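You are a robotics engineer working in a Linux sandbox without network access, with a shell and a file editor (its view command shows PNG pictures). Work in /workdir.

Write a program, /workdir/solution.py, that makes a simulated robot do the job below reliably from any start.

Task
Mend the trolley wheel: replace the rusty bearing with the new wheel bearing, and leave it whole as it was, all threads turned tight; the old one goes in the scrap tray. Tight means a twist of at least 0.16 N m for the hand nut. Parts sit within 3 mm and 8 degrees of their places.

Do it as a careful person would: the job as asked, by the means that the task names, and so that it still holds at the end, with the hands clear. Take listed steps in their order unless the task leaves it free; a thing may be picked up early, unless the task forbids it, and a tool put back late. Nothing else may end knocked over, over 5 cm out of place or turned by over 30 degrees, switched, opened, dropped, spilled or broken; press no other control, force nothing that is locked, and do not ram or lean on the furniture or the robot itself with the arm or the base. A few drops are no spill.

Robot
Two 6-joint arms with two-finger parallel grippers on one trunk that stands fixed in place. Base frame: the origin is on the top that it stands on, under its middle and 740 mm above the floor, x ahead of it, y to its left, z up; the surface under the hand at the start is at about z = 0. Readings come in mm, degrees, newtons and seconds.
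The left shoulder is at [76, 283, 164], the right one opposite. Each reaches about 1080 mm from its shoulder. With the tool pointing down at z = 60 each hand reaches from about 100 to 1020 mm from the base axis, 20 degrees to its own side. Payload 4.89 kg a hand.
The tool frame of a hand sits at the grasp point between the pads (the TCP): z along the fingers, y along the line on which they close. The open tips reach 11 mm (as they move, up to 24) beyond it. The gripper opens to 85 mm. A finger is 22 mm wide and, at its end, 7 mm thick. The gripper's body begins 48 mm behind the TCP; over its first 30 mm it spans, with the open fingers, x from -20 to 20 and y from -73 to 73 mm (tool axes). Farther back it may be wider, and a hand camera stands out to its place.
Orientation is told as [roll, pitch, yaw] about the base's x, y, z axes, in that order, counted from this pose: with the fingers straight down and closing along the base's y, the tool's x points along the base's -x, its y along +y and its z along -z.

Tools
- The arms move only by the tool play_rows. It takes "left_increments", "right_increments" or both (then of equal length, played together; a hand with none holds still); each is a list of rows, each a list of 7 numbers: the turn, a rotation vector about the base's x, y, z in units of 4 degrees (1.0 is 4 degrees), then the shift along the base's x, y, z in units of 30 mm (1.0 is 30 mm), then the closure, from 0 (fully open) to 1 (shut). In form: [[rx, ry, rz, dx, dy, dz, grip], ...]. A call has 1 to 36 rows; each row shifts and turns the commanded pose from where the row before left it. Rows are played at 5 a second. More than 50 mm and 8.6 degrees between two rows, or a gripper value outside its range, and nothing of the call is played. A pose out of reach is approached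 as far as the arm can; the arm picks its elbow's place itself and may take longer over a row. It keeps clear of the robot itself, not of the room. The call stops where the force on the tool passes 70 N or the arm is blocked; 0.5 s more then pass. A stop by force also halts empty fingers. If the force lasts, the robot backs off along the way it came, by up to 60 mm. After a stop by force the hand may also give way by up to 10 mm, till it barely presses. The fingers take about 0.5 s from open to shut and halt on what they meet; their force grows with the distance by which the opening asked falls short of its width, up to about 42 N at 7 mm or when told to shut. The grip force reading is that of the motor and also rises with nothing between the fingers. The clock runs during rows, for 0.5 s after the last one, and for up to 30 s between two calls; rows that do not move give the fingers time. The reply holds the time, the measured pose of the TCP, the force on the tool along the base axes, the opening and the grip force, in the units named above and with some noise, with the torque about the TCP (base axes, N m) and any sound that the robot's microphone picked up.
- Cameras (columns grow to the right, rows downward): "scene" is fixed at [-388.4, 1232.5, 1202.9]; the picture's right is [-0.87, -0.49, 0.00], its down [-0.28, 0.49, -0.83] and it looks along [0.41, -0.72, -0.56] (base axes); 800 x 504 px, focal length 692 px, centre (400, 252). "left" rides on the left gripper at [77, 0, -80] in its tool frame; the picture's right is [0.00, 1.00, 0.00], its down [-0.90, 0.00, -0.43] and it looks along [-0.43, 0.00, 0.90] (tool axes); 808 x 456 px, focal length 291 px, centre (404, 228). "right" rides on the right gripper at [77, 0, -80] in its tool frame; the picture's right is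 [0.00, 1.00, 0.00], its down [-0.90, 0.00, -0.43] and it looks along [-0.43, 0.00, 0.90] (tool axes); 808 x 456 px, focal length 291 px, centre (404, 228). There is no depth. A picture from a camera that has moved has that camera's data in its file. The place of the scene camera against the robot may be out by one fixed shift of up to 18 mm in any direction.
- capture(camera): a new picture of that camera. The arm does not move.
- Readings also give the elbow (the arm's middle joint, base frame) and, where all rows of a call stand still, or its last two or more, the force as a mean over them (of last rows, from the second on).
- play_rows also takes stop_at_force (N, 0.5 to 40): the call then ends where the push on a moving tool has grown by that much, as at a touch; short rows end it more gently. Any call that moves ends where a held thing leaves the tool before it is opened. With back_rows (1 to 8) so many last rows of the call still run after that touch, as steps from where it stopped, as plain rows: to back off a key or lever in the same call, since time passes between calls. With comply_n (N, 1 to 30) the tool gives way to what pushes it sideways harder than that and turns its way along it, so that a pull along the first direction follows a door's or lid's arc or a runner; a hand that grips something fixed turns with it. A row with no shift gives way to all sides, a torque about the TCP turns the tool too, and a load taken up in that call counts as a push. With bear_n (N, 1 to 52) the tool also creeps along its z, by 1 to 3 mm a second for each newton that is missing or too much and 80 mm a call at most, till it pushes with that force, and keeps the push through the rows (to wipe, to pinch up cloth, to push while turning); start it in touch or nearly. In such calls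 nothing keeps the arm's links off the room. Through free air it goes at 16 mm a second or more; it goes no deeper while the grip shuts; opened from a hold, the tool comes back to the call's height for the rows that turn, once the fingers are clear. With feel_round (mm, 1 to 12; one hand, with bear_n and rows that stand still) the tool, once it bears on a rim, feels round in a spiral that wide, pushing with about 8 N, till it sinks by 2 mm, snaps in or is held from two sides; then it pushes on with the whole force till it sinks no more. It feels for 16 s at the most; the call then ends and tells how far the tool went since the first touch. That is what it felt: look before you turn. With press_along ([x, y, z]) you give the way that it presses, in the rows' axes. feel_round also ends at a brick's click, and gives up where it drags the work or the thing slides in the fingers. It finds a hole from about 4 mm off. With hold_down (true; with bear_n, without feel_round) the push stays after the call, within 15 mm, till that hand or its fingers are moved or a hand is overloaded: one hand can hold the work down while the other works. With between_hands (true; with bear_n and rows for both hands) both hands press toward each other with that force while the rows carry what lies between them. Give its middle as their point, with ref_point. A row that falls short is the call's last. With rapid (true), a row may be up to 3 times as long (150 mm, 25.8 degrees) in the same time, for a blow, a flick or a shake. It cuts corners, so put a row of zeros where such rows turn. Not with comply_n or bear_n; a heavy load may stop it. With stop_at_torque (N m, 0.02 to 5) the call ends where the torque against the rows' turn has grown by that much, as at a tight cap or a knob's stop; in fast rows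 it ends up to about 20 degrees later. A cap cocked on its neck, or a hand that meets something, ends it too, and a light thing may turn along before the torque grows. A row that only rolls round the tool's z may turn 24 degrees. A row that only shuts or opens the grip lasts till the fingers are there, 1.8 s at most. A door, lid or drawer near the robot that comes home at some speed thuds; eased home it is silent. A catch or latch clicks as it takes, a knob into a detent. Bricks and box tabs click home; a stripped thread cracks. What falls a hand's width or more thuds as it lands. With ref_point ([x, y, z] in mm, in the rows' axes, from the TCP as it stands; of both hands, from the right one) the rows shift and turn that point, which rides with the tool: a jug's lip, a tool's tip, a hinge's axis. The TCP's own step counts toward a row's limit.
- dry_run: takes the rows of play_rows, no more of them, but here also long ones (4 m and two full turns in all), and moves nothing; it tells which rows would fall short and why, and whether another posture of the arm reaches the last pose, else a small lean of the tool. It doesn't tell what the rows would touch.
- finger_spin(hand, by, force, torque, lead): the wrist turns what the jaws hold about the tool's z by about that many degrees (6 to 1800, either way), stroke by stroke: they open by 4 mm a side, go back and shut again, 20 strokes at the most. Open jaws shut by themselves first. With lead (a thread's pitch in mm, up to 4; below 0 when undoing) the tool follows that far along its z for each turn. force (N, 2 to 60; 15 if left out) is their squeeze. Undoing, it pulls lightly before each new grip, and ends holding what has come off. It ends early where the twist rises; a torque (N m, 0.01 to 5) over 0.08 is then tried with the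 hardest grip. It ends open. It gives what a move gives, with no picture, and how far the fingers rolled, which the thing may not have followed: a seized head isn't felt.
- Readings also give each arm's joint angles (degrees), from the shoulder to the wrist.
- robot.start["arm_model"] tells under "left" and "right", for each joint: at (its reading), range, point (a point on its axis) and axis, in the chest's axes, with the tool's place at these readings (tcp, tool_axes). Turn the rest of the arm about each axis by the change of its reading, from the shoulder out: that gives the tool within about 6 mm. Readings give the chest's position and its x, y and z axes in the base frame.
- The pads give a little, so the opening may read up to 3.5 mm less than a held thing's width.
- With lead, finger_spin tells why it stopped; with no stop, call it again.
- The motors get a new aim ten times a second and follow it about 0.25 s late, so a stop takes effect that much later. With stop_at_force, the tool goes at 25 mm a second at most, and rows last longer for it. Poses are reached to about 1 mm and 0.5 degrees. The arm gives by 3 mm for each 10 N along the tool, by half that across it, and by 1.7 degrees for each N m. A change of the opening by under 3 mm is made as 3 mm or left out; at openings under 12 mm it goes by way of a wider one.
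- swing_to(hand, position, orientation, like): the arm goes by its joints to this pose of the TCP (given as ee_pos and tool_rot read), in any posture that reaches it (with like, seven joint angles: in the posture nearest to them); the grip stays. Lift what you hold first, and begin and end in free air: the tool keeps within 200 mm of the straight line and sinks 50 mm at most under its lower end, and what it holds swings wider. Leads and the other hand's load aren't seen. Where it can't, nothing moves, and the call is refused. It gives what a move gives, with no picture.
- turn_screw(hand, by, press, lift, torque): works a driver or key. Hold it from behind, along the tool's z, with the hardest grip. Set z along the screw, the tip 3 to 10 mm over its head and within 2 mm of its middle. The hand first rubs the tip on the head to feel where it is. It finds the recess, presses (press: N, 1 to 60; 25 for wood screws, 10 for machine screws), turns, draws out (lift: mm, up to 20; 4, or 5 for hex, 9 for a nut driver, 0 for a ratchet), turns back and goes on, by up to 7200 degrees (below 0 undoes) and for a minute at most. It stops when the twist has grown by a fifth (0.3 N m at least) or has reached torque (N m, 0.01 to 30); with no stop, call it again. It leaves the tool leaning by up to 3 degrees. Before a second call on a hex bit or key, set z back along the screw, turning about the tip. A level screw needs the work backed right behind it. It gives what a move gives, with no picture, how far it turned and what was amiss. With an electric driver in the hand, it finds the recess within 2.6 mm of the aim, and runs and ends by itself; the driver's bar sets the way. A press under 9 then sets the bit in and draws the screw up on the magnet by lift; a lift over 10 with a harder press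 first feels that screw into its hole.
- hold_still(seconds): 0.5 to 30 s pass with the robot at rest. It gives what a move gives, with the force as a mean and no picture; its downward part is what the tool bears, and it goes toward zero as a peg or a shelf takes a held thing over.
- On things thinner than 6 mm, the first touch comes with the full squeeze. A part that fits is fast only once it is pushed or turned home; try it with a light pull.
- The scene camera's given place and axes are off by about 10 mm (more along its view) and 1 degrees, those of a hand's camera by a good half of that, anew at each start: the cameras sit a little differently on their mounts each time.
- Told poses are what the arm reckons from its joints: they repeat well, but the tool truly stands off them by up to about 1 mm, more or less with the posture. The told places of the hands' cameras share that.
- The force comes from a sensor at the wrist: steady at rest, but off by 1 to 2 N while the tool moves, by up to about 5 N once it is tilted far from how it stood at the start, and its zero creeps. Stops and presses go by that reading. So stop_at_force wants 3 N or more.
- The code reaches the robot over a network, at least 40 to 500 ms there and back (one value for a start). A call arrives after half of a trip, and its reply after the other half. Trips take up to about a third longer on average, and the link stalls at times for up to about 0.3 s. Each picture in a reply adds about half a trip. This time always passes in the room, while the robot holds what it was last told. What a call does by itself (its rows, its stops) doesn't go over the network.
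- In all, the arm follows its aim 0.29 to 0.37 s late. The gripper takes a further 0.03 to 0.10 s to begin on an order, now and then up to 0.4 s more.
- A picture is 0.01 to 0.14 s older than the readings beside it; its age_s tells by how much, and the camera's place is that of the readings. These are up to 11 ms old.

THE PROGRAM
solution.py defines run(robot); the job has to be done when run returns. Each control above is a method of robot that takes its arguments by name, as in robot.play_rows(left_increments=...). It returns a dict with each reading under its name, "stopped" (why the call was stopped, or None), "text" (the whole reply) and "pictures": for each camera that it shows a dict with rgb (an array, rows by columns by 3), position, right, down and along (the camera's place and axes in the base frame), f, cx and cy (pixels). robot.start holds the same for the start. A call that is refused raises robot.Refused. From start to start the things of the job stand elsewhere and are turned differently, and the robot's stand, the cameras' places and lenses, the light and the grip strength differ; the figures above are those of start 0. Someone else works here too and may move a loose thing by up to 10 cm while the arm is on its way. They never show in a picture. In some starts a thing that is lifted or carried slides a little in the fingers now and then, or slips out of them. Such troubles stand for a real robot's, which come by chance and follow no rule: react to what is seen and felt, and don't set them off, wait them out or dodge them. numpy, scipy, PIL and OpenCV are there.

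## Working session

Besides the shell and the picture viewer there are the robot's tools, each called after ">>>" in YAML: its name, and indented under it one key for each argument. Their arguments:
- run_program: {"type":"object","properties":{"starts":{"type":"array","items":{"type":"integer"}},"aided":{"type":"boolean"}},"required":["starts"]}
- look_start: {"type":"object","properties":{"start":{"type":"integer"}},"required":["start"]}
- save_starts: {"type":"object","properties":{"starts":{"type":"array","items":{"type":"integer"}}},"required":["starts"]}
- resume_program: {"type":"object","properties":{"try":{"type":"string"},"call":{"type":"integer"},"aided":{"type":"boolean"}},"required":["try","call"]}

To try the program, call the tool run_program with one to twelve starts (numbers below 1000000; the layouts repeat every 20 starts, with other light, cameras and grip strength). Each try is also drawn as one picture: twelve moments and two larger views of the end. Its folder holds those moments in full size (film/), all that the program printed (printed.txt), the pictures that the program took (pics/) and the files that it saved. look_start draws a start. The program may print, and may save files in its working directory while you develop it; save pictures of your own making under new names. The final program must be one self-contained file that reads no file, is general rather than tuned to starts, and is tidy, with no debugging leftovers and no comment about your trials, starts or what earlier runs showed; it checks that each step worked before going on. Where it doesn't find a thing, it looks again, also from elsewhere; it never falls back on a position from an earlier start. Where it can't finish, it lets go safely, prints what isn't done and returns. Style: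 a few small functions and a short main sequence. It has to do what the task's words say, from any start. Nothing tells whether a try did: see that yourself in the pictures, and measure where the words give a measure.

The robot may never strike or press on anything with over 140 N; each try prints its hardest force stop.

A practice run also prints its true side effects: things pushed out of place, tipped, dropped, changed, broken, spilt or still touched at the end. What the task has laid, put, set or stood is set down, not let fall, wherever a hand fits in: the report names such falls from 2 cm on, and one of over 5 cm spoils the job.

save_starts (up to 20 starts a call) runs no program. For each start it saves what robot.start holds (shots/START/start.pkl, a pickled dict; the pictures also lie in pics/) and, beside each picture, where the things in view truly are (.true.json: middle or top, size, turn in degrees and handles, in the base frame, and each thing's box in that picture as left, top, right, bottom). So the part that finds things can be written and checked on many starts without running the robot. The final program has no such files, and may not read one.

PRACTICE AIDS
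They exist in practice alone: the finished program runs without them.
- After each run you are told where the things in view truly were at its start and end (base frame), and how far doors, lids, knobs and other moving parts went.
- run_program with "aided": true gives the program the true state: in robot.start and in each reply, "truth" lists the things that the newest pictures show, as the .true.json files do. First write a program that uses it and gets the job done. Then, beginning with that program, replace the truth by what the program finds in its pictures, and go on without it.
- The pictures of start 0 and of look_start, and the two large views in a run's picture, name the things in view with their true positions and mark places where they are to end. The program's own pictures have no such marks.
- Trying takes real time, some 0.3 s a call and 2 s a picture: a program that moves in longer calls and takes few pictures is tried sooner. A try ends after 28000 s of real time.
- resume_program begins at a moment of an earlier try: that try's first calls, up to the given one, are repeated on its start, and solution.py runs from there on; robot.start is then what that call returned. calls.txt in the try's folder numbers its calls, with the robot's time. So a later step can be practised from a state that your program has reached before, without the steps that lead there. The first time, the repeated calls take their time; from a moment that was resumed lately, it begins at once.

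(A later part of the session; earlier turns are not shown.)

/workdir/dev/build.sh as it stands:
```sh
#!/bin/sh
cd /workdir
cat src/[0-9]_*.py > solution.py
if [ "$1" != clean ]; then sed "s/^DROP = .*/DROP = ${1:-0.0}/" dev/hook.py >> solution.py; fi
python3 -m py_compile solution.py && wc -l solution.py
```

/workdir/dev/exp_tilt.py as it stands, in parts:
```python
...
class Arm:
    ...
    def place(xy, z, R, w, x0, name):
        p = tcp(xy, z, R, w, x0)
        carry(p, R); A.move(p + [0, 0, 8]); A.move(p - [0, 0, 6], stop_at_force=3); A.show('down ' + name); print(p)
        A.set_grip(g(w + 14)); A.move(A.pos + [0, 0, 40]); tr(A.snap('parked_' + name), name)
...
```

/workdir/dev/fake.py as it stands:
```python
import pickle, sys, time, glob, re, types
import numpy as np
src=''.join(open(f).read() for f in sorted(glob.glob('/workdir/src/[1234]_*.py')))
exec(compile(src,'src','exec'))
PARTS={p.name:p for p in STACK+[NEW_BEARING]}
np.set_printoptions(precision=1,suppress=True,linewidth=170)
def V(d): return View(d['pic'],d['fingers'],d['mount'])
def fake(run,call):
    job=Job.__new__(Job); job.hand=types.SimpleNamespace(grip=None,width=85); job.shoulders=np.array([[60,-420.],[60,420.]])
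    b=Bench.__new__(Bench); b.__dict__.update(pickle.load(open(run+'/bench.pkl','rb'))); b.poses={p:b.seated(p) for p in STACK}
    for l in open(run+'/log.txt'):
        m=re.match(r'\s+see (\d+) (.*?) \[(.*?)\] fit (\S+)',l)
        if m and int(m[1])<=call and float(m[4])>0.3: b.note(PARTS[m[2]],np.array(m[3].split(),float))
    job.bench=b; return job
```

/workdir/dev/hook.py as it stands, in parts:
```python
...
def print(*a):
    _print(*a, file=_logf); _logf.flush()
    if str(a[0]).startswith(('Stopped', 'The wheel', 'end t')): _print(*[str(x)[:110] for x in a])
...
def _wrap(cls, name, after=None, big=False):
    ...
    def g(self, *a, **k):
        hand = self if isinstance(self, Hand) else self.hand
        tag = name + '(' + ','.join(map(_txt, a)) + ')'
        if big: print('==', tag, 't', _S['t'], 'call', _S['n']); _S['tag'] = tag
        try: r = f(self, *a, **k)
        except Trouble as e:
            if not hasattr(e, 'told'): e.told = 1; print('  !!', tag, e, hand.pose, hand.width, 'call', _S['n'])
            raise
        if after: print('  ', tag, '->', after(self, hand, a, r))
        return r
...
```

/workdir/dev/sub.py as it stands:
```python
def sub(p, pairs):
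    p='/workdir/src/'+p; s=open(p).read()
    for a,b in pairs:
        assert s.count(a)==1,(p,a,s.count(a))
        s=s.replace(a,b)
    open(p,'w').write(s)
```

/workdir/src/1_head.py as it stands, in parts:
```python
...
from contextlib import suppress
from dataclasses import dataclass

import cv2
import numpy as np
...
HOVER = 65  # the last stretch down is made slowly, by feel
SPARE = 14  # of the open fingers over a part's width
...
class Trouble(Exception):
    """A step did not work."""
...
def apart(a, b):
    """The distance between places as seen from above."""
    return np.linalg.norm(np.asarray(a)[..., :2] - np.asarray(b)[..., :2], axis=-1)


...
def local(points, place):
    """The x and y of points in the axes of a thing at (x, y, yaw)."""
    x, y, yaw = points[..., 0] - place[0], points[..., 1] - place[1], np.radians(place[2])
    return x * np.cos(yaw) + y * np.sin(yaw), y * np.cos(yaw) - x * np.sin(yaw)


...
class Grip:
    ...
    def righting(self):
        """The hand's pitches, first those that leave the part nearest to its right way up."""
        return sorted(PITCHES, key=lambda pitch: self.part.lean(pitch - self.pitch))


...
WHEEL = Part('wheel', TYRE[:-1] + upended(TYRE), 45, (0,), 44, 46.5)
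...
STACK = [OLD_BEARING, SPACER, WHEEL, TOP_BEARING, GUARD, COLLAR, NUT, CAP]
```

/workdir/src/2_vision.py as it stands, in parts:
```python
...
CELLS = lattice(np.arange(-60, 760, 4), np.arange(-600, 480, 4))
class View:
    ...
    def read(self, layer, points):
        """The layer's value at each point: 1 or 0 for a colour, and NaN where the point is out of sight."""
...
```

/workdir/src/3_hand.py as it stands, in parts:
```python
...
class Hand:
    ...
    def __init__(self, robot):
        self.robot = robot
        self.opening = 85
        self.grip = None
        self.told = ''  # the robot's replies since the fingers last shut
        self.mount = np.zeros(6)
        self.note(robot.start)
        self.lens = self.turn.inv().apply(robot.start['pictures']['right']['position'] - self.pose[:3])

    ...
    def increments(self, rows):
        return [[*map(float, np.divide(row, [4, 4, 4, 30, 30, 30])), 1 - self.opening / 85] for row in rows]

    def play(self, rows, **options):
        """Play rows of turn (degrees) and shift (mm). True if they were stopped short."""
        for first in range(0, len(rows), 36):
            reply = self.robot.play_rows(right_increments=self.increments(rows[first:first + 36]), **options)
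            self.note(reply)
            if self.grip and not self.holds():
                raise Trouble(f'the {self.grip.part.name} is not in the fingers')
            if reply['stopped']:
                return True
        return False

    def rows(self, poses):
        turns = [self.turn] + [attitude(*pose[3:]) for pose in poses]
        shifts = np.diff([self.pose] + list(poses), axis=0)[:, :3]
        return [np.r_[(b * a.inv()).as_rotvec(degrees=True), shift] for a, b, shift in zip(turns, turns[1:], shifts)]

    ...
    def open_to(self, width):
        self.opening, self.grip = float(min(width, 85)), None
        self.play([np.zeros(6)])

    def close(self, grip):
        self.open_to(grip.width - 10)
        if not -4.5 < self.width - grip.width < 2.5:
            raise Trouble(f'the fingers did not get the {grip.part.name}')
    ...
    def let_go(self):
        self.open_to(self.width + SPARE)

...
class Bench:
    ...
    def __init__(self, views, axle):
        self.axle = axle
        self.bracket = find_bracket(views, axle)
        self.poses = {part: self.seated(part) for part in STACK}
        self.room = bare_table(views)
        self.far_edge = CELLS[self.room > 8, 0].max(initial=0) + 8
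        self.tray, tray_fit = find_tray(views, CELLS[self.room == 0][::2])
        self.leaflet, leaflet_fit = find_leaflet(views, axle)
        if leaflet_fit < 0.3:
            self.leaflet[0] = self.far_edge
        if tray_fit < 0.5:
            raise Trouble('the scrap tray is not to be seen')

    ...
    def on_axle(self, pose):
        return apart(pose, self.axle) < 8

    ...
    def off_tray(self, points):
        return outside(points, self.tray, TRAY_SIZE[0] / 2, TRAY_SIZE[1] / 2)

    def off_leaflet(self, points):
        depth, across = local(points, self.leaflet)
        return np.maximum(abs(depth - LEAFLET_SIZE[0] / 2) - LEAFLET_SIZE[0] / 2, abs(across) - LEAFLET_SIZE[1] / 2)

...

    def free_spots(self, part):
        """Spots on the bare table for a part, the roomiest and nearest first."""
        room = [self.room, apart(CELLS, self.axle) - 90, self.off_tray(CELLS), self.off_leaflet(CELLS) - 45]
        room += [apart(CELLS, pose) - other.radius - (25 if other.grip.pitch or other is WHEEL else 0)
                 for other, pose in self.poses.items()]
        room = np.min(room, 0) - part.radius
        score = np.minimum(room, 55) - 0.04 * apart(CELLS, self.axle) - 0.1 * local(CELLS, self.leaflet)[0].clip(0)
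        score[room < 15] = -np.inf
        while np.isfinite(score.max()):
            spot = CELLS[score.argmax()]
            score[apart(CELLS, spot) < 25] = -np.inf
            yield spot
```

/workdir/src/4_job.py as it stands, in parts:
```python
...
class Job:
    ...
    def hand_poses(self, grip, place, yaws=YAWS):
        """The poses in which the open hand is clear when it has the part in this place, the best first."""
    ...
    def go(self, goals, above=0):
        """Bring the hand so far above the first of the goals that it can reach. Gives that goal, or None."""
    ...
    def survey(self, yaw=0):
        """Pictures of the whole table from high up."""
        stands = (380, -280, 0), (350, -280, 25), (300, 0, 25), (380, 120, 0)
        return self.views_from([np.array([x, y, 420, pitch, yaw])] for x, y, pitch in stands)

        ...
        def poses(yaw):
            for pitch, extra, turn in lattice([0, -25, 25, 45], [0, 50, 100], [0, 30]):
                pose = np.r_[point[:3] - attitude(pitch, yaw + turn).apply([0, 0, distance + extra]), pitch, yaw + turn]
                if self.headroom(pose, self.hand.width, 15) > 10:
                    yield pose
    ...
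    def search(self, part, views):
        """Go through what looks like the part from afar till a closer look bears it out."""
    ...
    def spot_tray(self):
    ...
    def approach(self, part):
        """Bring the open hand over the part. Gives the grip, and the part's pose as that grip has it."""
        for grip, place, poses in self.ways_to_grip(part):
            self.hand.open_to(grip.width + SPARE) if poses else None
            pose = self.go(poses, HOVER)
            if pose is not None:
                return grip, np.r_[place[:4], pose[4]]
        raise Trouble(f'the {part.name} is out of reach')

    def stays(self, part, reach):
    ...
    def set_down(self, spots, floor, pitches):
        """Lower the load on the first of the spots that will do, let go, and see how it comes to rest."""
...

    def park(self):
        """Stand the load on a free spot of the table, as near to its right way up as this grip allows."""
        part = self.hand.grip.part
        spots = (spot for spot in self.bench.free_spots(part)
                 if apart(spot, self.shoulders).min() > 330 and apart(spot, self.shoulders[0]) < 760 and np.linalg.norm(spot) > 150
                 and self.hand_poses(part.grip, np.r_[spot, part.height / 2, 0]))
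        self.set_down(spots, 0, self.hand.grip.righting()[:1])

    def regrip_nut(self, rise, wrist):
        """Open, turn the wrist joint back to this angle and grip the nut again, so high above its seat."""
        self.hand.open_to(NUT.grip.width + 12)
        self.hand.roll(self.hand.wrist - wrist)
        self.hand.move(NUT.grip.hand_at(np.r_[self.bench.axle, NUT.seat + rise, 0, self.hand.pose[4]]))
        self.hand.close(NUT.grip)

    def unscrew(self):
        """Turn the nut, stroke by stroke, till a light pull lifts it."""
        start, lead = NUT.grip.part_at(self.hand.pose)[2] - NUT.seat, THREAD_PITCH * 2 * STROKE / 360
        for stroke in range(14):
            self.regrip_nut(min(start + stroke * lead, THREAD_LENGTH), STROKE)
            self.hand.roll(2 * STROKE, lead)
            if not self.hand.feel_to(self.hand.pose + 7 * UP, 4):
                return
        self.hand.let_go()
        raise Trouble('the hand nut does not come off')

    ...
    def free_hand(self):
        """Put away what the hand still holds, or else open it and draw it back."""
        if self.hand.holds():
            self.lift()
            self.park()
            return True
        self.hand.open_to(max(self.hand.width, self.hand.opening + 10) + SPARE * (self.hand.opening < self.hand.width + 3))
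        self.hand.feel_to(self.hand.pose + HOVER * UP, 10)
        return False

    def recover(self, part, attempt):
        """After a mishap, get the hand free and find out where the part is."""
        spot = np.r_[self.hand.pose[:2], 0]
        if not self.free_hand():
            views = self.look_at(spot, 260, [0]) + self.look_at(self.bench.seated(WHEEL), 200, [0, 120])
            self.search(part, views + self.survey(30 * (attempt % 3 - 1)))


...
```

```bash
cd /workdir && python3 - <<'E'
exec(open('dev/sub.py').read())
sub('3_hand.py',[
("""        self.opening = 85
""","""        self.opening = self.wide = 85  # what the fingers are asked for now, and when they were last open
"""),
("""            reply = self.robot.play_rows(right_increments=self.increments(rows[first:first + 36]), **options)
""","""            try:
                reply = self.robot.play_rows(right_increments=self.increments(rows[first:first + 36]), **options)
            except self.robot.Refused as refusal:
                raise Trouble('the robot refused a move') from refusal
"""),
("""        self.opening, self.grip = float(min(width, 85)), None
        self.play([np.zeros(6)])

    def close(self, grip):
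        self.open_to(grip.width - 10)
""","""        self.opening = self.wide = width
        self.grip = None
        self.play([np.zeros(6)])

    def close(self, grip):
        self.opening = grip.width - 10
        self.play([np.zeros(6)])
"""),
("self.open_to(self.width + SPARE)","self.open_to(self.wide)"),
])
sub('4_job.py',[
("""        self.hand.open_to(max(self.hand.width, self.hand.opening + 10) + SPARE * (self.hand.opening < self.hand.width + 3))
""","""        self.hand.let_go()
"""),
("""            self.hand.open_to(grip.width + SPARE) if poses else None
            pose = self.go(poses, HOVER)
            if pose is not None:
                return grip, np.r_[place[:4], pose[4]]
""","""            pose = self.go(poses, HOVER)
            if pose is not None:
                self.hand.open_to(grip.width + SPARE)
                return grip, np.r_[place[:4], pose[4]]
"""),
("""        part = self.hand.grip.part
        spots = (spot for spot in self.bench.free_spots(part)
                 if apart(spot, self.shoulders).min() > 330 and apart(spot, self.shoulders[0]) < 760 and np.linalg.norm(spot) > 150
                 and self.hand_poses(part.grip, np.r_[spot, part.height / 2, 0]))
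""","""        part, (right, left) = self.hand.grip.part, self.shoulders
        spots = (spot for spot in self.bench.free_spots(part)
                 if 330 < apart(spot, right) < 760 and apart(spot, left) > 330 and np.linalg.norm(spot) > 150
                 and self.hand_poses(part.grip, np.r_[spot, part.height / 2, 0]))
"""),
])
s=open('dev/hook.py').read().replace("map(_txt, a))","map(_txt, a[-3:]))"); open('dev/hook.py','w').write(s)
E
dev/build.sh
```

```text
1098 solution.py
```

>>> run_program:
  starts: [0,8,14,6,3,4,5,9,12,13]
  aided: true

```text
start 0: the program ran to its end; ended at 858 s after 379 calls; force stops 0; side effects: none; picture: runs/023_start0/film.png
truly, at the start (base frame, mm): wheel bearing middle [109.0, 22.0, 10.0], turned 177.0 degrees; thread guard middle [254.0, 82.0, 113.0], turned -90.0 degrees; spoked wheel middle [254.0, 82.0, 72.0], turned -90.0 degrees; hand nut middle [254.0, 82.0, 135.0], turned -90.0 degrees; hub cap middle [254.0, 82.0, 156.0], turned -90.0 degrees; light switch rocker middle [636.0, 600.0, 453.0], turned to 7.0 degrees (shut -7.0, open 7.0); leaflet middle [497.0, 33.0, 133.0], turned -87.0 degrees
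truly, at the end (base frame, mm): thread guard middle [254.0, 82.0, 113.0], turned -90.0 degrees; spoked wheel middle [254.0, 82.0, 72.0], turned -90.0 degrees; hand nut middle [254.0, 82.0, 135.0], turned -155.0 degrees; hub cap middle [254.0, 82.0, 156.0], turned -90.0 degrees; rusty bearing middle [282.0, -177.0, 14.0], turned -75.0 degrees; scrap tray top [282.0, -180.0, 4.0], turned 27.0 degrees; leaflet middle [497.0, 33.0, 133.0], turned -87.0 degrees; light switch rocker middle [636.0, 600.0, 453.0], turned to 7.0 degrees (shut -7.0, open 7.0); scrap tray middle [282.0, -180.0, 15.0], turned 27.0 degrees
truly, parts that move: light switch rocker turns from -7 (shut) to 7 (open) degrees: 7 at the start, 7 to 7 on the way, 7 at the end
The wheel is mended and the rusty bearing is in the scrap tray.
end t 857.9 calls 379 test drops 0 cpu 23

start 8: the program ran to its end; ended at 934 s after 492 calls; force stops 0; side effects: none; picture: runs/023_start8/film.png
truly, at the start (base frame, mm): wheel bearing middle [434.0, -50.0, 10.0], turned 2.0 degrees; thread guard middle [354.0, 82.0, 32.0], turned -90.0 degrees; thread guard middle [354.0, 82.0, 113.0], turned -90.0 degrees; spoked wheel middle [354.0, 82.0, 72.0], turned -90.0 degrees; axle collar middle [354.0, 82.0, 123.0], turned -90.0 degrees; hand nut middle [354.0, 82.0, 135.0], turned -90.0 degrees; hub cap middle [354.0, 82.0, 156.0], turned -90.0 degrees; scrap tray top [207.0, -197.0, 4.0], turned -179.0 degrees; leaflet middle [589.0, -1.0, 133.0], turned -94.0 degrees
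truly, at the end (base frame, mm): wheel bearing middle [354.0, 82.0, 47.0], turned 32.0 degrees; thread guard middle [355.0, 82.0, 32.0], turned -90.0 degrees; thread guard middle [355.0, 82.0, 113.0], turned -90.0 degrees; spoked wheel middle [354.0, 82.0, 72.0], turned -93.0 degrees; axle collar middle [354.0, 82.0, 123.0], turned -90.0 degrees; hand nut middle [354.0, 82.0, 135.0], turned -154.0 degrees; hub cap middle [354.0, 82.0, 156.0], turned -90.0 degrees; rusty bearing middle [207.0, -197.0, 14.0], turned -51.0 degrees; scrap tray top [207.0, -197.0, 4.0], turned -179.0 degrees; leaflet middle [589.0, -1.0, 133.0], turned -94.0 degrees; scrap tray middle [207.0, -197.0, 15.0], turned -179.0 degrees
The wheel is mended and the rusty bearing is in the scrap tray.
end t 933.5 calls 492 test drops 0 cpu 34

start 14: the program ran to its end; ended at 787 s after 383 calls; force stops 0; side effects: none; picture: runs/023_start14/film.png
truly, at the start (base frame, mm): thread guard middle [254.0, 82.0, 113.0], turned -90.0 degrees; spoked wheel middle [254.0, 82.0, 72.0], turned -90.0 degrees; axle collar middle [254.0, 82.0, 123.0], turned -90.0 degrees; hand nut middle [254.0, 82.0, 135.0], turned -90.0 degrees; hub cap middle [254.0, 82.0, 156.0], turned -90.0 degrees; scrap tray top [205.0, -115.0, 4.0], turned 93.0 degrees; leaflet middle [489.0, 151.0, 133.0], turned -87.0 degrees
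truly, at the end (base frame, mm): thread guard middle [254.0, 82.0, 113.0], turned -81.0 degrees; spoked wheel middle [254.0, 81.0, 72.0], turned -90.0 degrees; hand nut middle [254.0, 82.0, 135.0], turned -158.0 degrees; hub cap middle [254.0, 82.0, 156.0], turned -89.0 degrees; rusty bearing middle [206.0, -115.0, 14.0], turned 180.0 degrees; scrap tray top [205.0, -115.0, 4.0], turned 93.0 degrees; leaflet middle [489.0, 151.0, 133.0], turned -87.0 degrees; scrap tray middle [205.0, -115.0, 15.0], turned 93.0 degrees
The wheel is mended and the rusty bearing is in the scrap tray.
end t 786.9 calls 383 test drops 0 cpu 24

start 6: the program ran to its end; ended at 591 s after 367 calls; force stops 0; side effects: none; picture: runs/023_start6/film.png
truly, at the start (base frame, mm): thread guard middle [254.0, -18.0, 32.0], turned -90.0 degrees; thread guard middle [254.0, -18.0, 113.0], turned -90.0 degrees; spoked wheel middle [254.0, -18.0, 72.0], turned -90.0 degrees; axle collar middle [254.0, -18.0, 123.0], turned -90.0 degrees; hand nut middle [254.0, -18.0, 135.0], turned -90.0 degrees; hub cap middle [254.0, -18.0, 156.0], turned -90.0 degrees; scrap tray top [366.0, -302.0, 4.0], turned -84.0 degrees; leaflet middle [460.0, 37.0, 133.0], turned -96.0 degrees; scrap tray middle [366.0, -302.0, 15.0], turned -84.0 degrees
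truly, at the end (base frame, mm): wheel bearing middle [51.0, -163.0, 10.0], turned -113.0 degrees; wheel bearing middle [201.0, 113.0, 10.0], turned -120.0 degrees; thread guard middle [254.0, -18.0, 32.0], turned -90.0 degrees; spacer tube middle [257.0, -152.0, 16.0], turned -75.0 degrees; spoked wheel middle [513.0, -468.0, 27.0], turned -89.0 degrees; axle collar middle [384.0, -497.0, 5.0], turned -90.0 degrees; hand nut middle [268.0, 140.0, 8.0], turned -150.0 degrees; hub cap middle [129.0, 80.0, 10.0], turned -90.0 degrees; rusty bearing middle [329.0, -226.0, 10.0], turned 86.0 degrees; scrap tray top [373.0, -318.0, 4.0], turned -80.0 degrees; scrap tray middle [373.0, -318.0, 15.0], turned -80.0 degrees; light switch rocker middle [635.0, 500.0, 453.0], turned to 7.0 degrees (shut -7.0, open 7.0); leaflet middle [460.0, 37.0, 133.0], turned -96.0 degrees
truly, parts that move: light switch rocker turns from -7 (shut) to 7 (open) degrees: 7 at the start, 7 to 7 on the way, 7 at the end
Stopped, as the rusty bearing is out of reach. Not done: scrap the rusty bearing, refit the new bearing, refit the spacer, refit the wheel, refit the upper bearing, re
end t 591.1 calls 367 test drops 0 cpu 40

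start 3: the program ran to its end; ended at 843 s after 430 calls; force stops 0; side effects: none; picture: runs/023_start3/film.png
truly, at the start (base frame, mm): thread guard middle [254.0, 82.0, 113.0], turned -90.0 degrees; spoked wheel middle [254.0, 82.0, 72.0], turned -90.0 degrees; axle collar middle [254.0, 82.0, 123.0], turned -90.0 degrees; hand nut middle [254.0, 82.0, 135.0], turned -90.0 degrees; hub cap middle [254.0, 82.0, 156.0], turned -90.0 degrees; scrap tray top [279.0, -91.0, 4.0], turned -142.0 degrees; leaflet middle [520.0, 115.0, 133.0], turned -90.0 degrees; scrap tray middle [279.0, -91.0, 15.0], turned -142.0 degrees
truly, at the end (base frame, mm): thread guard middle [254.0, 82.0, 113.0], turned -91.0 degrees; spoked wheel middle [254.0, 82.0, 72.0], turned -90.0 degrees; hand nut middle [254.0, 82.0, 135.0], turned -145.0 degrees; hub cap middle [254.0, 82.0, 156.0], turned -90.0 degrees; rusty bearing middle [279.0, -90.0, 14.0], turned -64.0 degrees; scrap tray top [279.0, -91.0, 4.0], turned -142.0 degrees; leaflet middle [520.0, 115.0, 133.0], turned -90.0 degrees; scrap tray middle [279.0, -91.0, 15.0], turned -142.0 degrees
The wheel is mended and the rusty bearing is in the scrap tray.
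end t 842.9 calls 430 test drops 0 cpu 30

start 4: the program ran to its end; ended at 826 s after 439 calls; force stops 0; side effects: none; picture: runs/023_start4/film.png
truly, at the start (base frame, mm): wheel bearing middle [115.0, -27.0, 10.0], turned -17.0 degrees; thread guard middle [204.0, 82.0, 113.0], turned -90.0 degrees; spoked wheel middle [204.0, 82.0, 72.0], turned -90.0 degrees; hand nut middle [204.0, 82.0, 135.0], turned -90.0 degrees; hub cap middle [204.0, 82.0, 156.0], turned -90.0 degrees; scrap tray top [156.0, -151.0, 4.0], turned 78.0 degrees; leaflet middle [459.0, 51.0, 133.0], turned -88.0 degrees
truly, at the end (base frame, mm): thread guard middle [204.0, 82.0, 113.0], turned -90.0 degrees; spoked wheel middle [204.0, 83.0, 72.0], turned -90.0 degrees; hand nut middle [204.0, 82.0, 135.0], turned -158.0 degrees; hub cap middle [204.0, 82.0, 156.0], turned -89.0 degrees; rusty bearing middle [154.0, -151.0, 14.0], turned -15.0 degrees; scrap tray top [156.0, -151.0, 4.0], turned 78.0 degrees; leaflet middle [459.0, 51.0, 133.0], turned -88.0 degrees; scrap tray middle [156.0, -151.0, 15.0], turned 78.0 degrees
The wheel is mended and the rusty bearing is in the scrap tray.
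end t 825.6 calls 439 test drops 0 cpu 27

start 5: the program ran to its end; ended at 732 s after 390 calls; force stops 0; side effects: none; picture: runs/023_start5/film.png
truly, at the start (base frame, mm): wheel bearing middle [186.0, -180.0, 10.0], turned 53.0 degrees; thread guard middle [304.0, 82.0, 113.0], turned -90.0 degrees; spoked wheel middle [304.0, 82.0, 72.0], turned -90.0 degrees; axle collar middle [304.0, 82.0, 123.0], turned -90.0 degrees; hand nut middle [304.0, 82.0, 135.0], turned -90.0 degrees; hub cap middle [304.0, 82.0, 156.0], turned -90.0 degrees; scrap tray top [456.0, -131.0, 4.0], turned -3.0 degrees; leaflet middle [552.0, 147.0, 133.0], turned -90.0 degrees; scrap tray middle [456.0, -131.0, 15.0], turned -3.0 degrees
truly, at the end (base frame, mm): thread guard middle [304.0, 82.0, 113.0], turned -90.0 degrees; spoked wheel middle [304.0, 81.0, 72.0], turned -90.0 degrees; axle collar middle [304.0, 82.0, 123.0], turned -90.0 degrees; hand nut middle [304.0, 82.0, 135.0], turned -132.0 degrees; hub cap middle [304.0, 82.0, 156.0], turned -90.0 degrees; rusty bearing middle [455.0, -132.0, 14.0], turned -90.0 degrees; scrap tray top [457.0, -131.0, 4.0], turned -3.0 degrees; leaflet middle [552.0, 147.0, 133.0], turned -90.0 degrees; scrap tray middle [457.0, -131.0, 15.0], turned -3.0 degrees
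The wheel is mended and the rusty bearing is in the scrap tray.
end t 731.6 calls 390 test drops 0 cpu 25

start 9: the program ran to its end; ended at 871 s after 432 calls; force stops 0; side effects: none; picture: runs/023_start9/film.png
truly, at the start (base frame, mm): wheel bearing middle [290.0, -70.0, 10.0], turned 148.0 degrees; thread guard middle [354.0, 82.0, 32.0], turned -90.0 degrees; thread guard middle [354.0, 82.0, 113.0], turned -90.0 degrees; spoked wheel middle [354.0, 82.0, 72.0], turned -90.0 degrees; axle collar middle [354.0, 82.0, 123.0], turned -90.0 degrees; hand nut middle [354.0, 82.0, 135.0], turned -90.0 degrees; hub cap middle [354.0, 82.0, 156.0], turned -90.0 degrees; scrap tray top [427.0, -229.0, 4.0], turned -84.0 degrees; leaflet middle [600.0, 82.0, 133.0], turned -89.0 degrees; scrap tray middle [427.0, -229.0, 15.0], turned -84.0 degrees
truly, at the end (base frame, mm): wheel bearing middle [354.0, 82.0, 47.0], turned 146.0 degrees; thread guard middle [354.0, 82.0, 32.0], turned -91.0 degrees; thread guard middle [354.0, 82.0, 113.0], turned -90.0 degrees; spoked wheel middle [354.0, 82.0, 72.0], turned -90.0 degrees; axle collar middle [354.0, 82.0, 123.0], turned -90.0 degrees; hand nut middle [354.0, 82.0, 135.0], turned -127.0 degrees; hub cap middle [354.0, 82.0, 156.0], turned -90.0 degrees; rusty bearing middle [428.0, -229.0, 14.0], turned -164.0 degrees; scrap tray top [427.0, -229.0, 4.0], turned -84.0 degrees; leaflet middle [600.0, 82.0, 133.0], turned -89.0 degrees; scrap tray middle [427.0, -229.0, 15.0], turned -84.0 degrees
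The wheel is mended and the rusty bearing is in the scrap tray.
end t 870.5 calls 432 test drops 0 cpu 26

start 12: the program ran to its end; ended at 755 s after 384 calls; force stops 0; side effects: none; picture: runs/023_start12/film.png
truly, at the start (base frame, mm): thread guard middle [254.0, -18.0, 32.0], turned -90.0 degrees; thread guard middle [254.0, -18.0, 113.0], turned -90.0 degrees; spoked wheel middle [254.0, -18.0, 72.0], turned -90.0 degrees; axle collar middle [254.0, -18.0, 123.0], turned -90.0 degrees; hand nut middle [254.0, -18.0, 135.0], turned -90.0 degrees; hub cap middle [254.0, -18.0, 156.0], turned -90.0 degrees; scrap tray top [284.0, -273.0, 4.0], turned -93.0 degrees; leaflet middle [472.0, 43.0, 133.0], turned -98.0 degrees
truly, at the end (base frame, mm): thread guard middle [254.0, -17.0, 113.0], turned -90.0 degrees; spoked wheel middle [254.0, -18.0, 72.0], turned -90.0 degrees; hand nut middle [254.0, -18.0, 135.0], turned -124.0 degrees; hub cap middle [254.0, -18.0, 156.0], turned -89.0 degrees; rusty bearing middle [283.0, -272.0, 14.0], turned -14.0 degrees; scrap tray top [284.0, -273.0, 4.0], turned -93.0 degrees; leaflet middle [472.0, 43.0, 133.0], turned -98.0 degrees; scrap tray middle [284.0, -273.0, 15.0], turned -93.0 degrees
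The wheel is mended and the rusty bearing is in the scrap tray.
end t 754.6 calls 384 test drops 0 cpu 23

start 13: the program ran to its end; ended at 321 s after 171 calls; force stops 0; side effects: none; picture: runs/023_start13/film.png
truly, at the start (base frame, mm): wheel bearing middle [221.0, -72.0, 10.0], turned -79.0 degrees; wheel bearing middle [254.0, 82.0, 98.0], turned -90.0 degrees; thread guard middle [254.0, 82.0, 32.0], turned -90.0 degrees; thread guard middle [254.0, 82.0, 113.0], turned -90.0 degrees; spoked wheel middle [254.0, 82.0, 72.0], turned -90.0 degrees; axle collar middle [254.0, 82.0, 123.0], turned -90.0 degrees; hand nut middle [254.0, 82.0, 135.0], turned -90.0 degrees; hub cap middle [254.0, 82.0, 156.0], turned -90.0 degrees; leaflet middle [493.0, 22.0, 133.0], turned -91.0 degrees
truly, at the end (base frame, mm): wheel bearing middle [221.0, -72.0, 10.0], turned -79.0 degrees; wheel bearing middle [303.0, -43.0, 10.0], turned -120.0 degrees; thread guard middle [504.0, -371.0, 6.0], turned -90.0 degrees; spacer tube middle [254.0, 82.0, 72.0], turned -90.0 degrees; spoked wheel middle [254.0, 82.0, 72.0], turned -90.0 degrees; axle collar middle [411.0, -399.0, 5.0], turned -90.0 degrees; hand nut middle [420.0, -312.0, 8.0], turned -163.0 degrees; hub cap middle [284.0, -160.0, 10.0], turned -90.0 degrees; rusty bearing middle [254.0, 82.0, 47.0], turned -90.0 degrees; scrap tray top [275.0, -279.0, 4.0], turned -173.0 degrees; leaflet middle [493.0, 22.0, 133.0], turned -91.0 degrees
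Stopped, as there is no room for the wheel. Not done: take off the wheel, take off the spacer, scrap the rusty bearing, refit the new bearing, refit the spacer, ref
end t 320.5 calls 171 test drops 0 cpu 16
```

```bash
cd /workdir; for s in 6 13; do echo "---- $s"; grep -v "dry:" runs/023_start$s/log.txt | grep -B9 -A7 -m2 "!!" | cut -c1-170; done; grep "!!" runs/023_start*/log.txt | cut -c6-170; grep -c dry runs/023_start13/log.txt
```

```text
---- 6
   see 186 spacer [ 256.7 -152.8   16.     0.     0.1] fit 0.75 v1 0.2s | spacer tube err [-0.3 -0.8  0. ] tilt 0
== pick_up(rusty bearing) t 321.8 call 186
   approach(rusty bearing) -> ('grip-33', True, array([252.8, -25.8, 138.1, -33.2,  90.1]))
   see 191 rusty bearing [252.9 -18.   46.5   0.    8.9] fit 0.48 v1 0.1s | rusty bearing err [-1.1  0.  -0.5] tilt 0
   feel_to([253.  -25.   72.8 -33.   90. ],4) -> False [253.  -25.   72.7 -33.   89.8] w 43.2 F [0.3, -0.8, 1.4]
   close(grip-33) -> None [253.1 -24.9  72.9 -32.5  89.9] w 28.8 F [0.4, -0.4, 1.5]
   feel_to([253.1 -24.9 207.8 -32.5  89.9],14) -> False [253.  -25.2 207.1 -32.5  89.9] w 28.8 F [-0.4, -0.4, -0.5]
      >> 197 heard: thud
      >> 197 stopped in row 7 (right hand): the held thing left the tool; the commanded pose is now the measured one
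  !! move([ 346.1 -256.3  113.2   -5.    13.8],[ 354.5 -277.3  113.2   -2.5    6.9],[ 363.  -298.3  113.2    0.     0. ]) the rusty bearing is not in the fingers [ 285.  
== recover(rusty bearing,1) t 340.6 call 197
   feel_to([ 285.2 -103.3  204.3  -23.4   64.1],10) -> False [ 284.6 -103.8  204.3  -23.4   64.1] w 43.2 F [-0.8, 0.1, 0.1]
== search(rusty bearing,_) t 368.1 call 221
   see 221 rusty bearing [ 326.3 -225.1    9.5    0.   -16.2] fit 0.64 v7 2.7s | rusty bearing err [-2.7  0.9 -0.5] tilt 0
   see 231 rusty bearing [ 327.8 -226.1    9.5    0.     0.4] fit 0.72 v3 0.6s | rusty bearing err [-1.2 -0.1 -0.5] tilt 0
== pick_up(rusty bearing) t 385.7 call 231
  !! approach(rusty bearing) the rusty bearing is out of reach [ 325.1 -224.7  109.5    0.1  165. ] 43.2 call 231
== recover(rusty bearing,2) t 385.7 call 231
   feel_to([ 325.1 -224.7  174.5    0.1  165. ],10) -> False [ 325.2 -224.9  175.1   -0.1  165. ] w 43.2 F [0.1, -0.3, -0.4]
== search(rusty bearing,_) t 416.0 call 254
   see 254 rusty bearing [ 326.9 -226.7    9.5    0.     6.9] fit 0.62 v7 2.6s | thread guard err [-182.1   82.3    3.5] tilt 0
   see 264 rusty bearing [ 327.7 -225.8    9.5    0.     2.7] fit 0.72 v3 0.6s | rusty bearing err [-1.3  0.2 -0.5] tilt 0
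== pick_up(rusty bearing) t 433.8 call 264
  !! approach(rusty bearing) the rusty bearing is out of reach [ 326.6 -226.7  109.8   -0.3  164.7] 43.2 call 264
---- 13
   feel_to([304.  -44.   23.9   0.  -30. ],3) -> True [304.  -44.1  35.7   0.2 -29.9] w 38.1 F [0.3, -0.3, 1.0]
   see 153 upper bearing [303.2 -43.6   9.5   0.   16.2] fit 0.74 v1 0.4s | wheel bearing err [ 0.2 -0.6 -0.5] tilt 180
== pick_up(wheel) t 279.9 call 153
   approach(wheel) -> ('grip0', True, array([254.5,  81.5, 178.7,  -0.1,  -0.1]))
   see 159 wheel [254.8  81.3  72.    0.   -4.3] fit 0.58 v1 0.2s | spacer tube err [ 0.8 -0.7  0. ] tilt 0
   feel_to([254.9  81.8 113.6   0.    0. ],4) -> False [255.2  81.7 113.3  -0.1  -0.1] w 58.1 F [0.0, -0.5, 0.5]
   close(grip0) -> None [255.1  81.6 113.4  -0.1   0.4] w 44.0 F [0.1, -1.1, 0.5]
   feel_to([255.1  81.6 240.6  -0.1   0.4],14) -> False [255.5  82.  240.4   0.1   0.4] w 44.0 F [0.0, -0.5, -2.7]
== set_down(_,0,_) t 297.9 call 162
  !! set_down(_,0,_) there is no room for the wheel [255.5  82.  240.4   0.1   0.4] 44.0 call 162
== recover(wheel,1) t 297.9 call 162
   feel_to([255.5  82.  242.4   0.1   0.4],14) -> False [255.7  81.9 242.6  -0.2   0.4] w 44.0 F [0.1, -0.4, -2.7]
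== set_down(_,0,_) t 299.0 call 163
  !! set_down(_,0,_) there is no room for the wheel [255.7  81.9 242.6  -0.2   0.4] 44.0 call 163
== recover(wheel,2) t 299.0 call 163
   feel_to([255.7  81.9 244.6  -0.2   0.4],14) -> False [255.7  81.9 244.5  -0.1   0.4] w 44.0 F [-0.1, -0.2, -3.2]
== set_down(_,0,_) t 300.1 call 164
  !! set_down(_,0,_) there is no room for the wheel [255.7  81.9 244.5  -0.1   0.4] 44.0 call 164
== recover(wheel,3) t 300.1 call 164
   feel_to([255.7  81.9 246.5  -0.1   0.4],14) -> False [255.4  81.9 246.6  -0.1   0.4] w 44.0 F [0.0, -0.6, -2.7]
== set_down(_,0,_) t 301.1 call 165
023_start13/log.txt:  !! set_down(_,0,_) there is no room for the wheel [255.5  82.  240.4   0.1   0.4] 44.0 call 162
023_start13/log.txt:  !! set_down(_,0,_) there is no room for the wheel [255.7  81.9 242.6  -0.2   0.4] 44.0 call 163
023_start13/log.txt:  !! set_down(_,0,_) there is no room for the wheel [255.7  81.9 244.5  -0.1   0.4] 44.0 call 164
023_start13/log.txt:  !! set_down(_,0,_) there is no room for the wheel [255.4  81.9 246.6  -0.1   0.4] 44.0 call 165
023_start13/log.txt:  !! set_down(_,0,_) there is no room for the wheel [255.5  82.  248.5  -0.1   0.4] 44.0 call 166
023_start13/log.txt:  !! set_down(_,0,_) there is no room for the wheel [255.4  82.  250.6   0.1   0.4] 44.0 call 167
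023_start13/log.txt:  !! set_down(_,0,_) there is no room for the wheel [255.4  81.7 252.   -0.2   0.4] 44.0 call 168
023_start3/log.txt:  !! feel_to([254.   81.4 207.9   0.2  -0.1],14) the upper bearing is not in the fingers [254.5  81.5 145.8   0.2  -0.1] 27.6 call 147
023_start4/log.txt:  !! move([ 499.9 -399.9  137.6    0.1    0.1]) the wheel is not in the fingers [ 499.7 -399.9  137.9    0.1    0.1] 34.0 call 259
023_start6/log.txt:  !! move([ 346.1 -256.3  113.2   -5.    13.8],[ 354.5 -277.3  113.2   -2.5    6.9],[ 363.  -298.3  113.2    0.     0. ]) the rusty bearing is not
023_start6/log.txt:  !! approach(rusty bearing) the rusty bearing is out of reach [ 325.1 -224.7  109.5    0.1  165. ] 43.2 call 231
023_start6/log.txt:  !! approach(rusty bearing) the rusty bearing is out of reach [ 326.6 -226.7  109.8   -0.3  164.7] 43.2 call 264
023_start6/log.txt:  !! approach(rusty bearing) the rusty bearing is out of reach [ 328.1 -225.6  109.9    0.1  165.3] 43.2 call 297
023_start6/log.txt:  !! approach(rusty bearing) the rusty bearing is out of reach [ 327.7 -225.5  109.    -0.1  164.6] 43.2 call 330
023_start6/log.txt:  !! approach(rusty bearing) the rusty bearing is out of reach [ 327.5 -225.4  109.7    0.2  164.8] 43.2 call 363
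023_start8/log.txt:  !! move([ 212.6 -201.7  107.   -29.5  120.8],[ 212.8 -202.1  106.3  -31.3  127.9],[ 213.  -202.5  105.5  -33.   135. ]) the hand was stopped on 
023_start8/log.txt:  !! feel_to([183.9 -70.5  50.6 -32.8 120.1],14) the rusty bearing is not in the fingers [183.6 -70.5  50.7 -32.7 120.1] 19.2 call 217
023_start8/log.txt:  !! move([359.9  23.3 240.6  -0.    0. ],[357.2  52.4 240.6  -0.    0. ],[354.4  81.6 240.6   0.    0. ]) the wheel is not in the fingers [ 381.4
023_start9/log.txt:  !! feel_to([ 396.1 -107.9   53.4  -33.1   90.2],14) the spacer is not in the fingers [ 395.9 -108.    55.1  -33.1   90.2] 12.0 call 230
0
```

```bash
cd /workdir && grep -v "dry:" runs/023_start8/log.txt | grep -B6 -A22 -m1 "!!" | cut -c1-200; cat > /tmp/t8.py <<'E'
exec(open('/workdir/dev/fake.py').read())
import cv2
tiles=[]
def draw(job):
    b=job.bench; im=(b.room.reshape(205,-1)*3).clip(0,200).astype(np.uint8); im=np.where(im>0,np.maximum(im,60),0).astype(np.uint8)
    im=cv2.resize(np.dstack([im]*3)[::-1,::-1],None,fx=2,fy=2,interpolation=0)
    P=lambda p:(int((476-p[1])/2),int((756-p[0])/2))
    for p,q in b.poses.items(): cv2.circle(im,P(q),int(p.radius/2),(0,255,255),1)
    for r in (330,760): cv2.circle(im,P(job.shoulders[0]),r//2,(255,0,0),1)
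    cv2.circle(im,P(job.shoulders[1]),165,(255,0,0),1)
    return im
if __name__=='__main__':
    cv2.imwrite('/tmp/a.png',np.hstack([draw(fake('runs/023_start13',162)),draw(fake('runs/023_start6',231))]))
E
python3 /tmp/t8.py
```

```text
   feel_to([354.4  74.5  72.8 -33.   90. ],4) -> False [354.6  74.8  72.9 -33.2  89.9] w 43.2 F [0.7, 0.6, 1.1]
   close(grip-33) -> None [354.5  74.7  72.9 -33.2  89.9] w 28.8 F [0.8, 0.8, 1.3]
   feel_to([354.5  74.7 207.7 -33.2  89.9],14) -> False [354.5  74.4 207.6 -33.2  89.9] w 28.8 F [0.5, 0.8, -0.7]
   spot_tray() -> [ 208.  -197.5    1.5]
== set_down(_,4,_) t 371.1 call 194
      >> 197 right hand out of reach, approached as far as the arm can: row 15 (row 15: the arm would meet the robot's body; short by 1.0 mm and 6.0 degrees)
  !! move([ 212.6 -201.7  107.   -29.5  120.8],[ 212.8 -202.1  106.3  -31.3  127.9],[ 213.  -202.5  105.5  -33.   135. ]) the hand was stopped on its way [ 211.8 -200.3  108.7  -24.7   99.2] 28.8 call
== recover(rusty bearing,1) t 377.5 call 197
   feel_to([ 211.8 -200.3  123.7  -24.7   99.2],14) -> False [ 211.7 -200.3  123.3  -24.3   99.4] w 28.8 F [0.1, 0.5, -0.8]
== set_down(_,0,_) t 379.0 call 198
   feel_to([183.5 -70.1  23.8 -33.  120. ],3) -> True [183.8 -70.3  35.2 -33.1 119.9] w 28.8 F [0.7, 0.3, 0.5]
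   see 208 rusty bearing [180.4 -64.4   9.5   0.    3.9] fit 0.73 v1 0.4s | rusty bearing err [ 0.4 -0.4 -0.5] tilt 0
== pick_up(rusty bearing) t 392.0 call 208
   approach(rusty bearing) -> ('grip-33', True, array([183.9, -70.4, 101. , -33.2, 119.9]))
   see 213 rusty bearing [180.7 -64.3   9.5   0.    3.5] fit 0.72 v1 0.4s | rusty bearing err [ 0.7 -0.3 -0.5] tilt 0
   feel_to([184.2 -70.5  35.8 -33.  120. ],4) -> False [183.8 -70.3  35.6 -32.8 120.1] w 43.2 F [0.5, 0.0, 0.9]
   see 215 rusty bearing [181.5 -65.6   9.5   0.   20.1] fit 0.64 v1 0.0s | rusty bearing err [ 1.5 -1.6 -0.5] tilt 0
   close(grip-33) -> None [183.9 -70.5  35.6 -32.8 120.1] w 28.8 F [1.0, 0.2, 1.1]
      >> 217 stopped in row 1 (right hand): the held thing left the tool; the commanded pose is now the measured one
  !! feel_to([183.9 -70.5  50.6 -32.8 120.1],14) the rusty bearing is not in the fingers [183.6 -70.5  50.7 -32.7 120.1] 19.2 call 217
== recover(rusty bearing,2) t 401.9 call 217
   feel_to([183.7 -70.5 115.7 -32.8 120.1],10) -> False [183.3 -71.  115.5 -32.7 120.1] w 43.2 F [0.3, 0.5, 0.5]
== search(rusty bearing,_) t 433.8 call 240
   see 240 rusty bearing [179.  -63.9   9.5   0.    0.3] fit 0.68 v7 2.7s 
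   see 249 rusty bearing [179.8 -64.5   9.5   0.   34.8] fit 0.72 v3 0.6s | rusty bearing err [ 0.8 -0.5 -0.5] tilt 0
== pick_up(rusty bearing) t 451.3 call 249
   approach(rusty bearing) -> ('grip-33', True, array([183.6, -70.5, 101.2, -32.9, 120.4]))
   see 255 rusty bearing [180.  -64.5   9.5   0.    9. ] fit 0.72 v1 0.4s | rusty bearing err [ 1.  -0.5 -0.5] tilt 0
   feel_to([183.6 -70.6  35.8 -33.  120. ],4) -> False [182.9 -70.6  36.5 -32.9 119.9] w 43.2 F [0.7, 0.5, 1.2]
```

View /tmp/a.png

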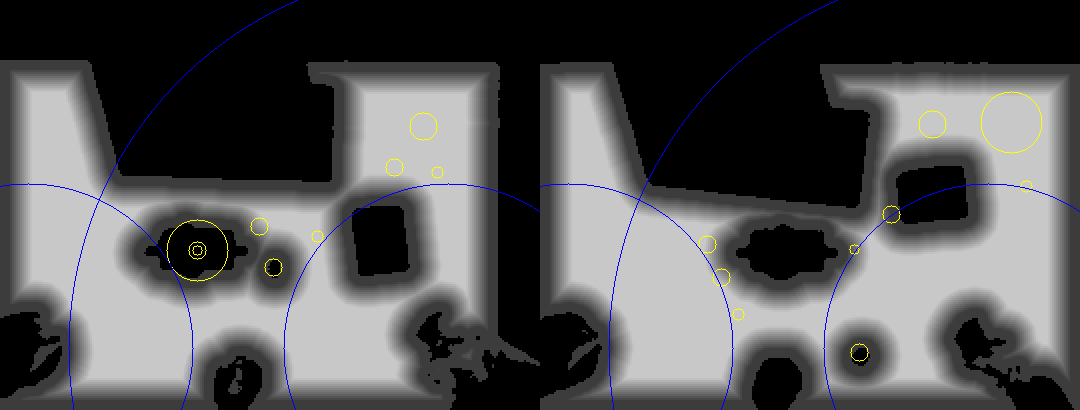

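```bash
cd /workdir && python3 - <<'E'
exec(open('dev/sub.py').read())
s=open('src/3_hand.py').read()
i=s.index("    def free_spots(self, part):")
s=s[:i]+'''    def room_for(self, part):
        """For each of the cells, how much room the part would have round it there."""
        room = [self.room, apart(CELLS, self.axle) - 90, self.off_tray(CELLS), self.off_leaflet(CELLS) - 40,
                CELLS[:, 1] - self.side_edge - (0 if part is WHEEL else 40)]
        room += [apart(CELLS, pose) - other.radius - (25 if other.grip.pitch or part.grip.pitch else 0)
                 for other, pose in self.poses.items() if other is not part]
        return np.min(room, 0) - part.radius
'''
open('src/3_hand.py','w').write(s)
sub('3_hand.py',[
("""        self.tray, tray_fit =""","""        self.side_edge = CELLS[self.room > 30, 1].min(initial=0) - 30
        self.tray, tray_fit ="""),
])
s=open('src/4_job.py').read()
i=s.index("    def park(self):"); j=s.index("    def regrip_nut")
s=s[:i]+'''    def spots_for(self, part):
        """Spots in easy reach on the bare table, the roomiest and nearest first. The wheel's spot is kept free."""
        bench, (right, left) = self.bench, apart(CELLS, self.shoulders[:, None])
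        room = np.min([bench.room_for(part), right - 280, 800 - right, left - 270, apart(CELLS, [0, 0]) - 130], 0)
        if part is not WHEEL and bench.on_axle(bench.poses[WHEEL]):
            for spot in islice(self.spots_for(WHEEL), 1):
                room = np.minimum(room, apart(CELLS, spot) - WHEEL.radius - part.radius)
        score = np.minimum(room, 50) - 0.04 * apart(CELLS, bench.axle) - 0.1 * local(CELLS, bench.leaflet)[0].clip(0)
        score[room < 10] = -np.inf
        while np.isfinite(score.max()):
            spot = CELLS[score.argmax()]
            score[apart(CELLS, spot) < 25] = -np.inf
            if self.hand_poses(part.grip, np.r_[spot, part.height / 2, 0]):
                yield spot

    def park(self):
        """Stand the load on a free spot of the table, as near to its right way up as this grip allows."""
        self.set_down(self.spots_for(self.hand.grip.part), 0, self.hand.grip.righting()[:1])

'''+s[j:]
open('src/4_job.py','w').write(s)
sub('1_head.py',[("from dataclasses import dataclass\n","from dataclasses import dataclass\nfrom itertools import islice\n")])
sub('4_job.py',[
("""            self.search(part, views + self.survey(30 * (attempt % 3 - 1)))
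""","""            views += self.survey(30 * (attempt % 3 - 1))
            self.spot_tray()
            self.search(part, views)
"""),
])
E
cat > /tmp/t9.py <<'E'
exec(open('/tmp/t8.py').read().replace("__main__","x"))
runs={}
for r in sorted(glob.glob('runs/02[123]_start*')):
    if glob.glob(r+'/bench.pkl'): runs[int(r.split('start')[1])]=r
tiles=[]
for k,r in sorted(runs.items()):
    job=fake(r,50); b=job.bench; b.side_edge=CELLS[b.room > 30, 1].min(initial=0) - 30; out=[]; t0=time.time()
    for p in STACK[:0:-1]:
        del b.poses[p]; s=next(job.spots_for(p),None)
        if s is None: out.append('NONE'); continue
        out.append(int(b.room_for(p)[apart(CELLS,s).argmin()])); b.poses[p]=np.r_[s,p.height/2,0,0]
    print(k,out,b.side_edge,'%.1fs'%(time.time()-t0))
    im=draw(job); cv2.putText(im,str(k),(5,30),0,1,(255,255,255)); tiles.append(cv2.resize(im,None,fx=.55,fy=.55,interpolation=cv2.INTER_AREA))
tiles+=[tiles[0]*0]*(-len(tiles)%5)
cv2.imwrite('/tmp/a.png',np.vstack([np.hstack(tiles[i:i+5]) for i in range(0,len(tiles),5)]))
E
python3 /tmp/t9.py
```

```text
0 [50, 41, 41, 29, 34, 50, 50] -522.0 1.5s
1 [50, 50, 49, 51, 50, 50, 38] -518.0 1.5s
2 [48, 42, 134, 54, 29, 49, 51] -578.0 1.5s
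3 [49, 40, 52, 74, 34, 50, 28] -518.0 1.5s
4 [48, 35, 32, 52, 51, 50, 24] -570.0 1.5s
5 [50, 51, 50, 50, 52, 51, 50] -522.0 1.5s
6 [50, 37, 40, 56, 32, 36, 49] -602.0 1.5s
7 [50, 39, 45, 35, 34, 50, 50] -538.0 1.5s
8 [50, 50, 50, 50, 53, 50, 43] -522.0 1.5s
9 [50, 49, 53, 50, 52, 50, 43] -554.0 1.5s
10 [49, 34, 37, 32, 52, 51, 32] -518.0 1.4s
11 [50, 50, 50, 50, 50, 50, 50] -590.0 1.5s
12 [50, 41, 51, 49, 54, 35, 33] -602.0 1.5s
13 [50, 39, 36, 36, 27, 52, 30] -522.0 1.5s
14 [40, 114, 37, 49, 34, 50, 52] -518.0 1.5s
15 [44, 170, 52, 53, 57, 50, 35] -590.0 1.5s
16 [50, 50, 50, 48, 45, 50, 52] -602.0 1.5s
17 [50, 45, 125, 50, 37, 50, 52] -518.0 1.5s
18 [50, 50, 50, 51, 42, 50, 50] -602.0 1.5s
19 [52, 36, 37, 26, 34, 51, 25] -518.0 1.5s
```

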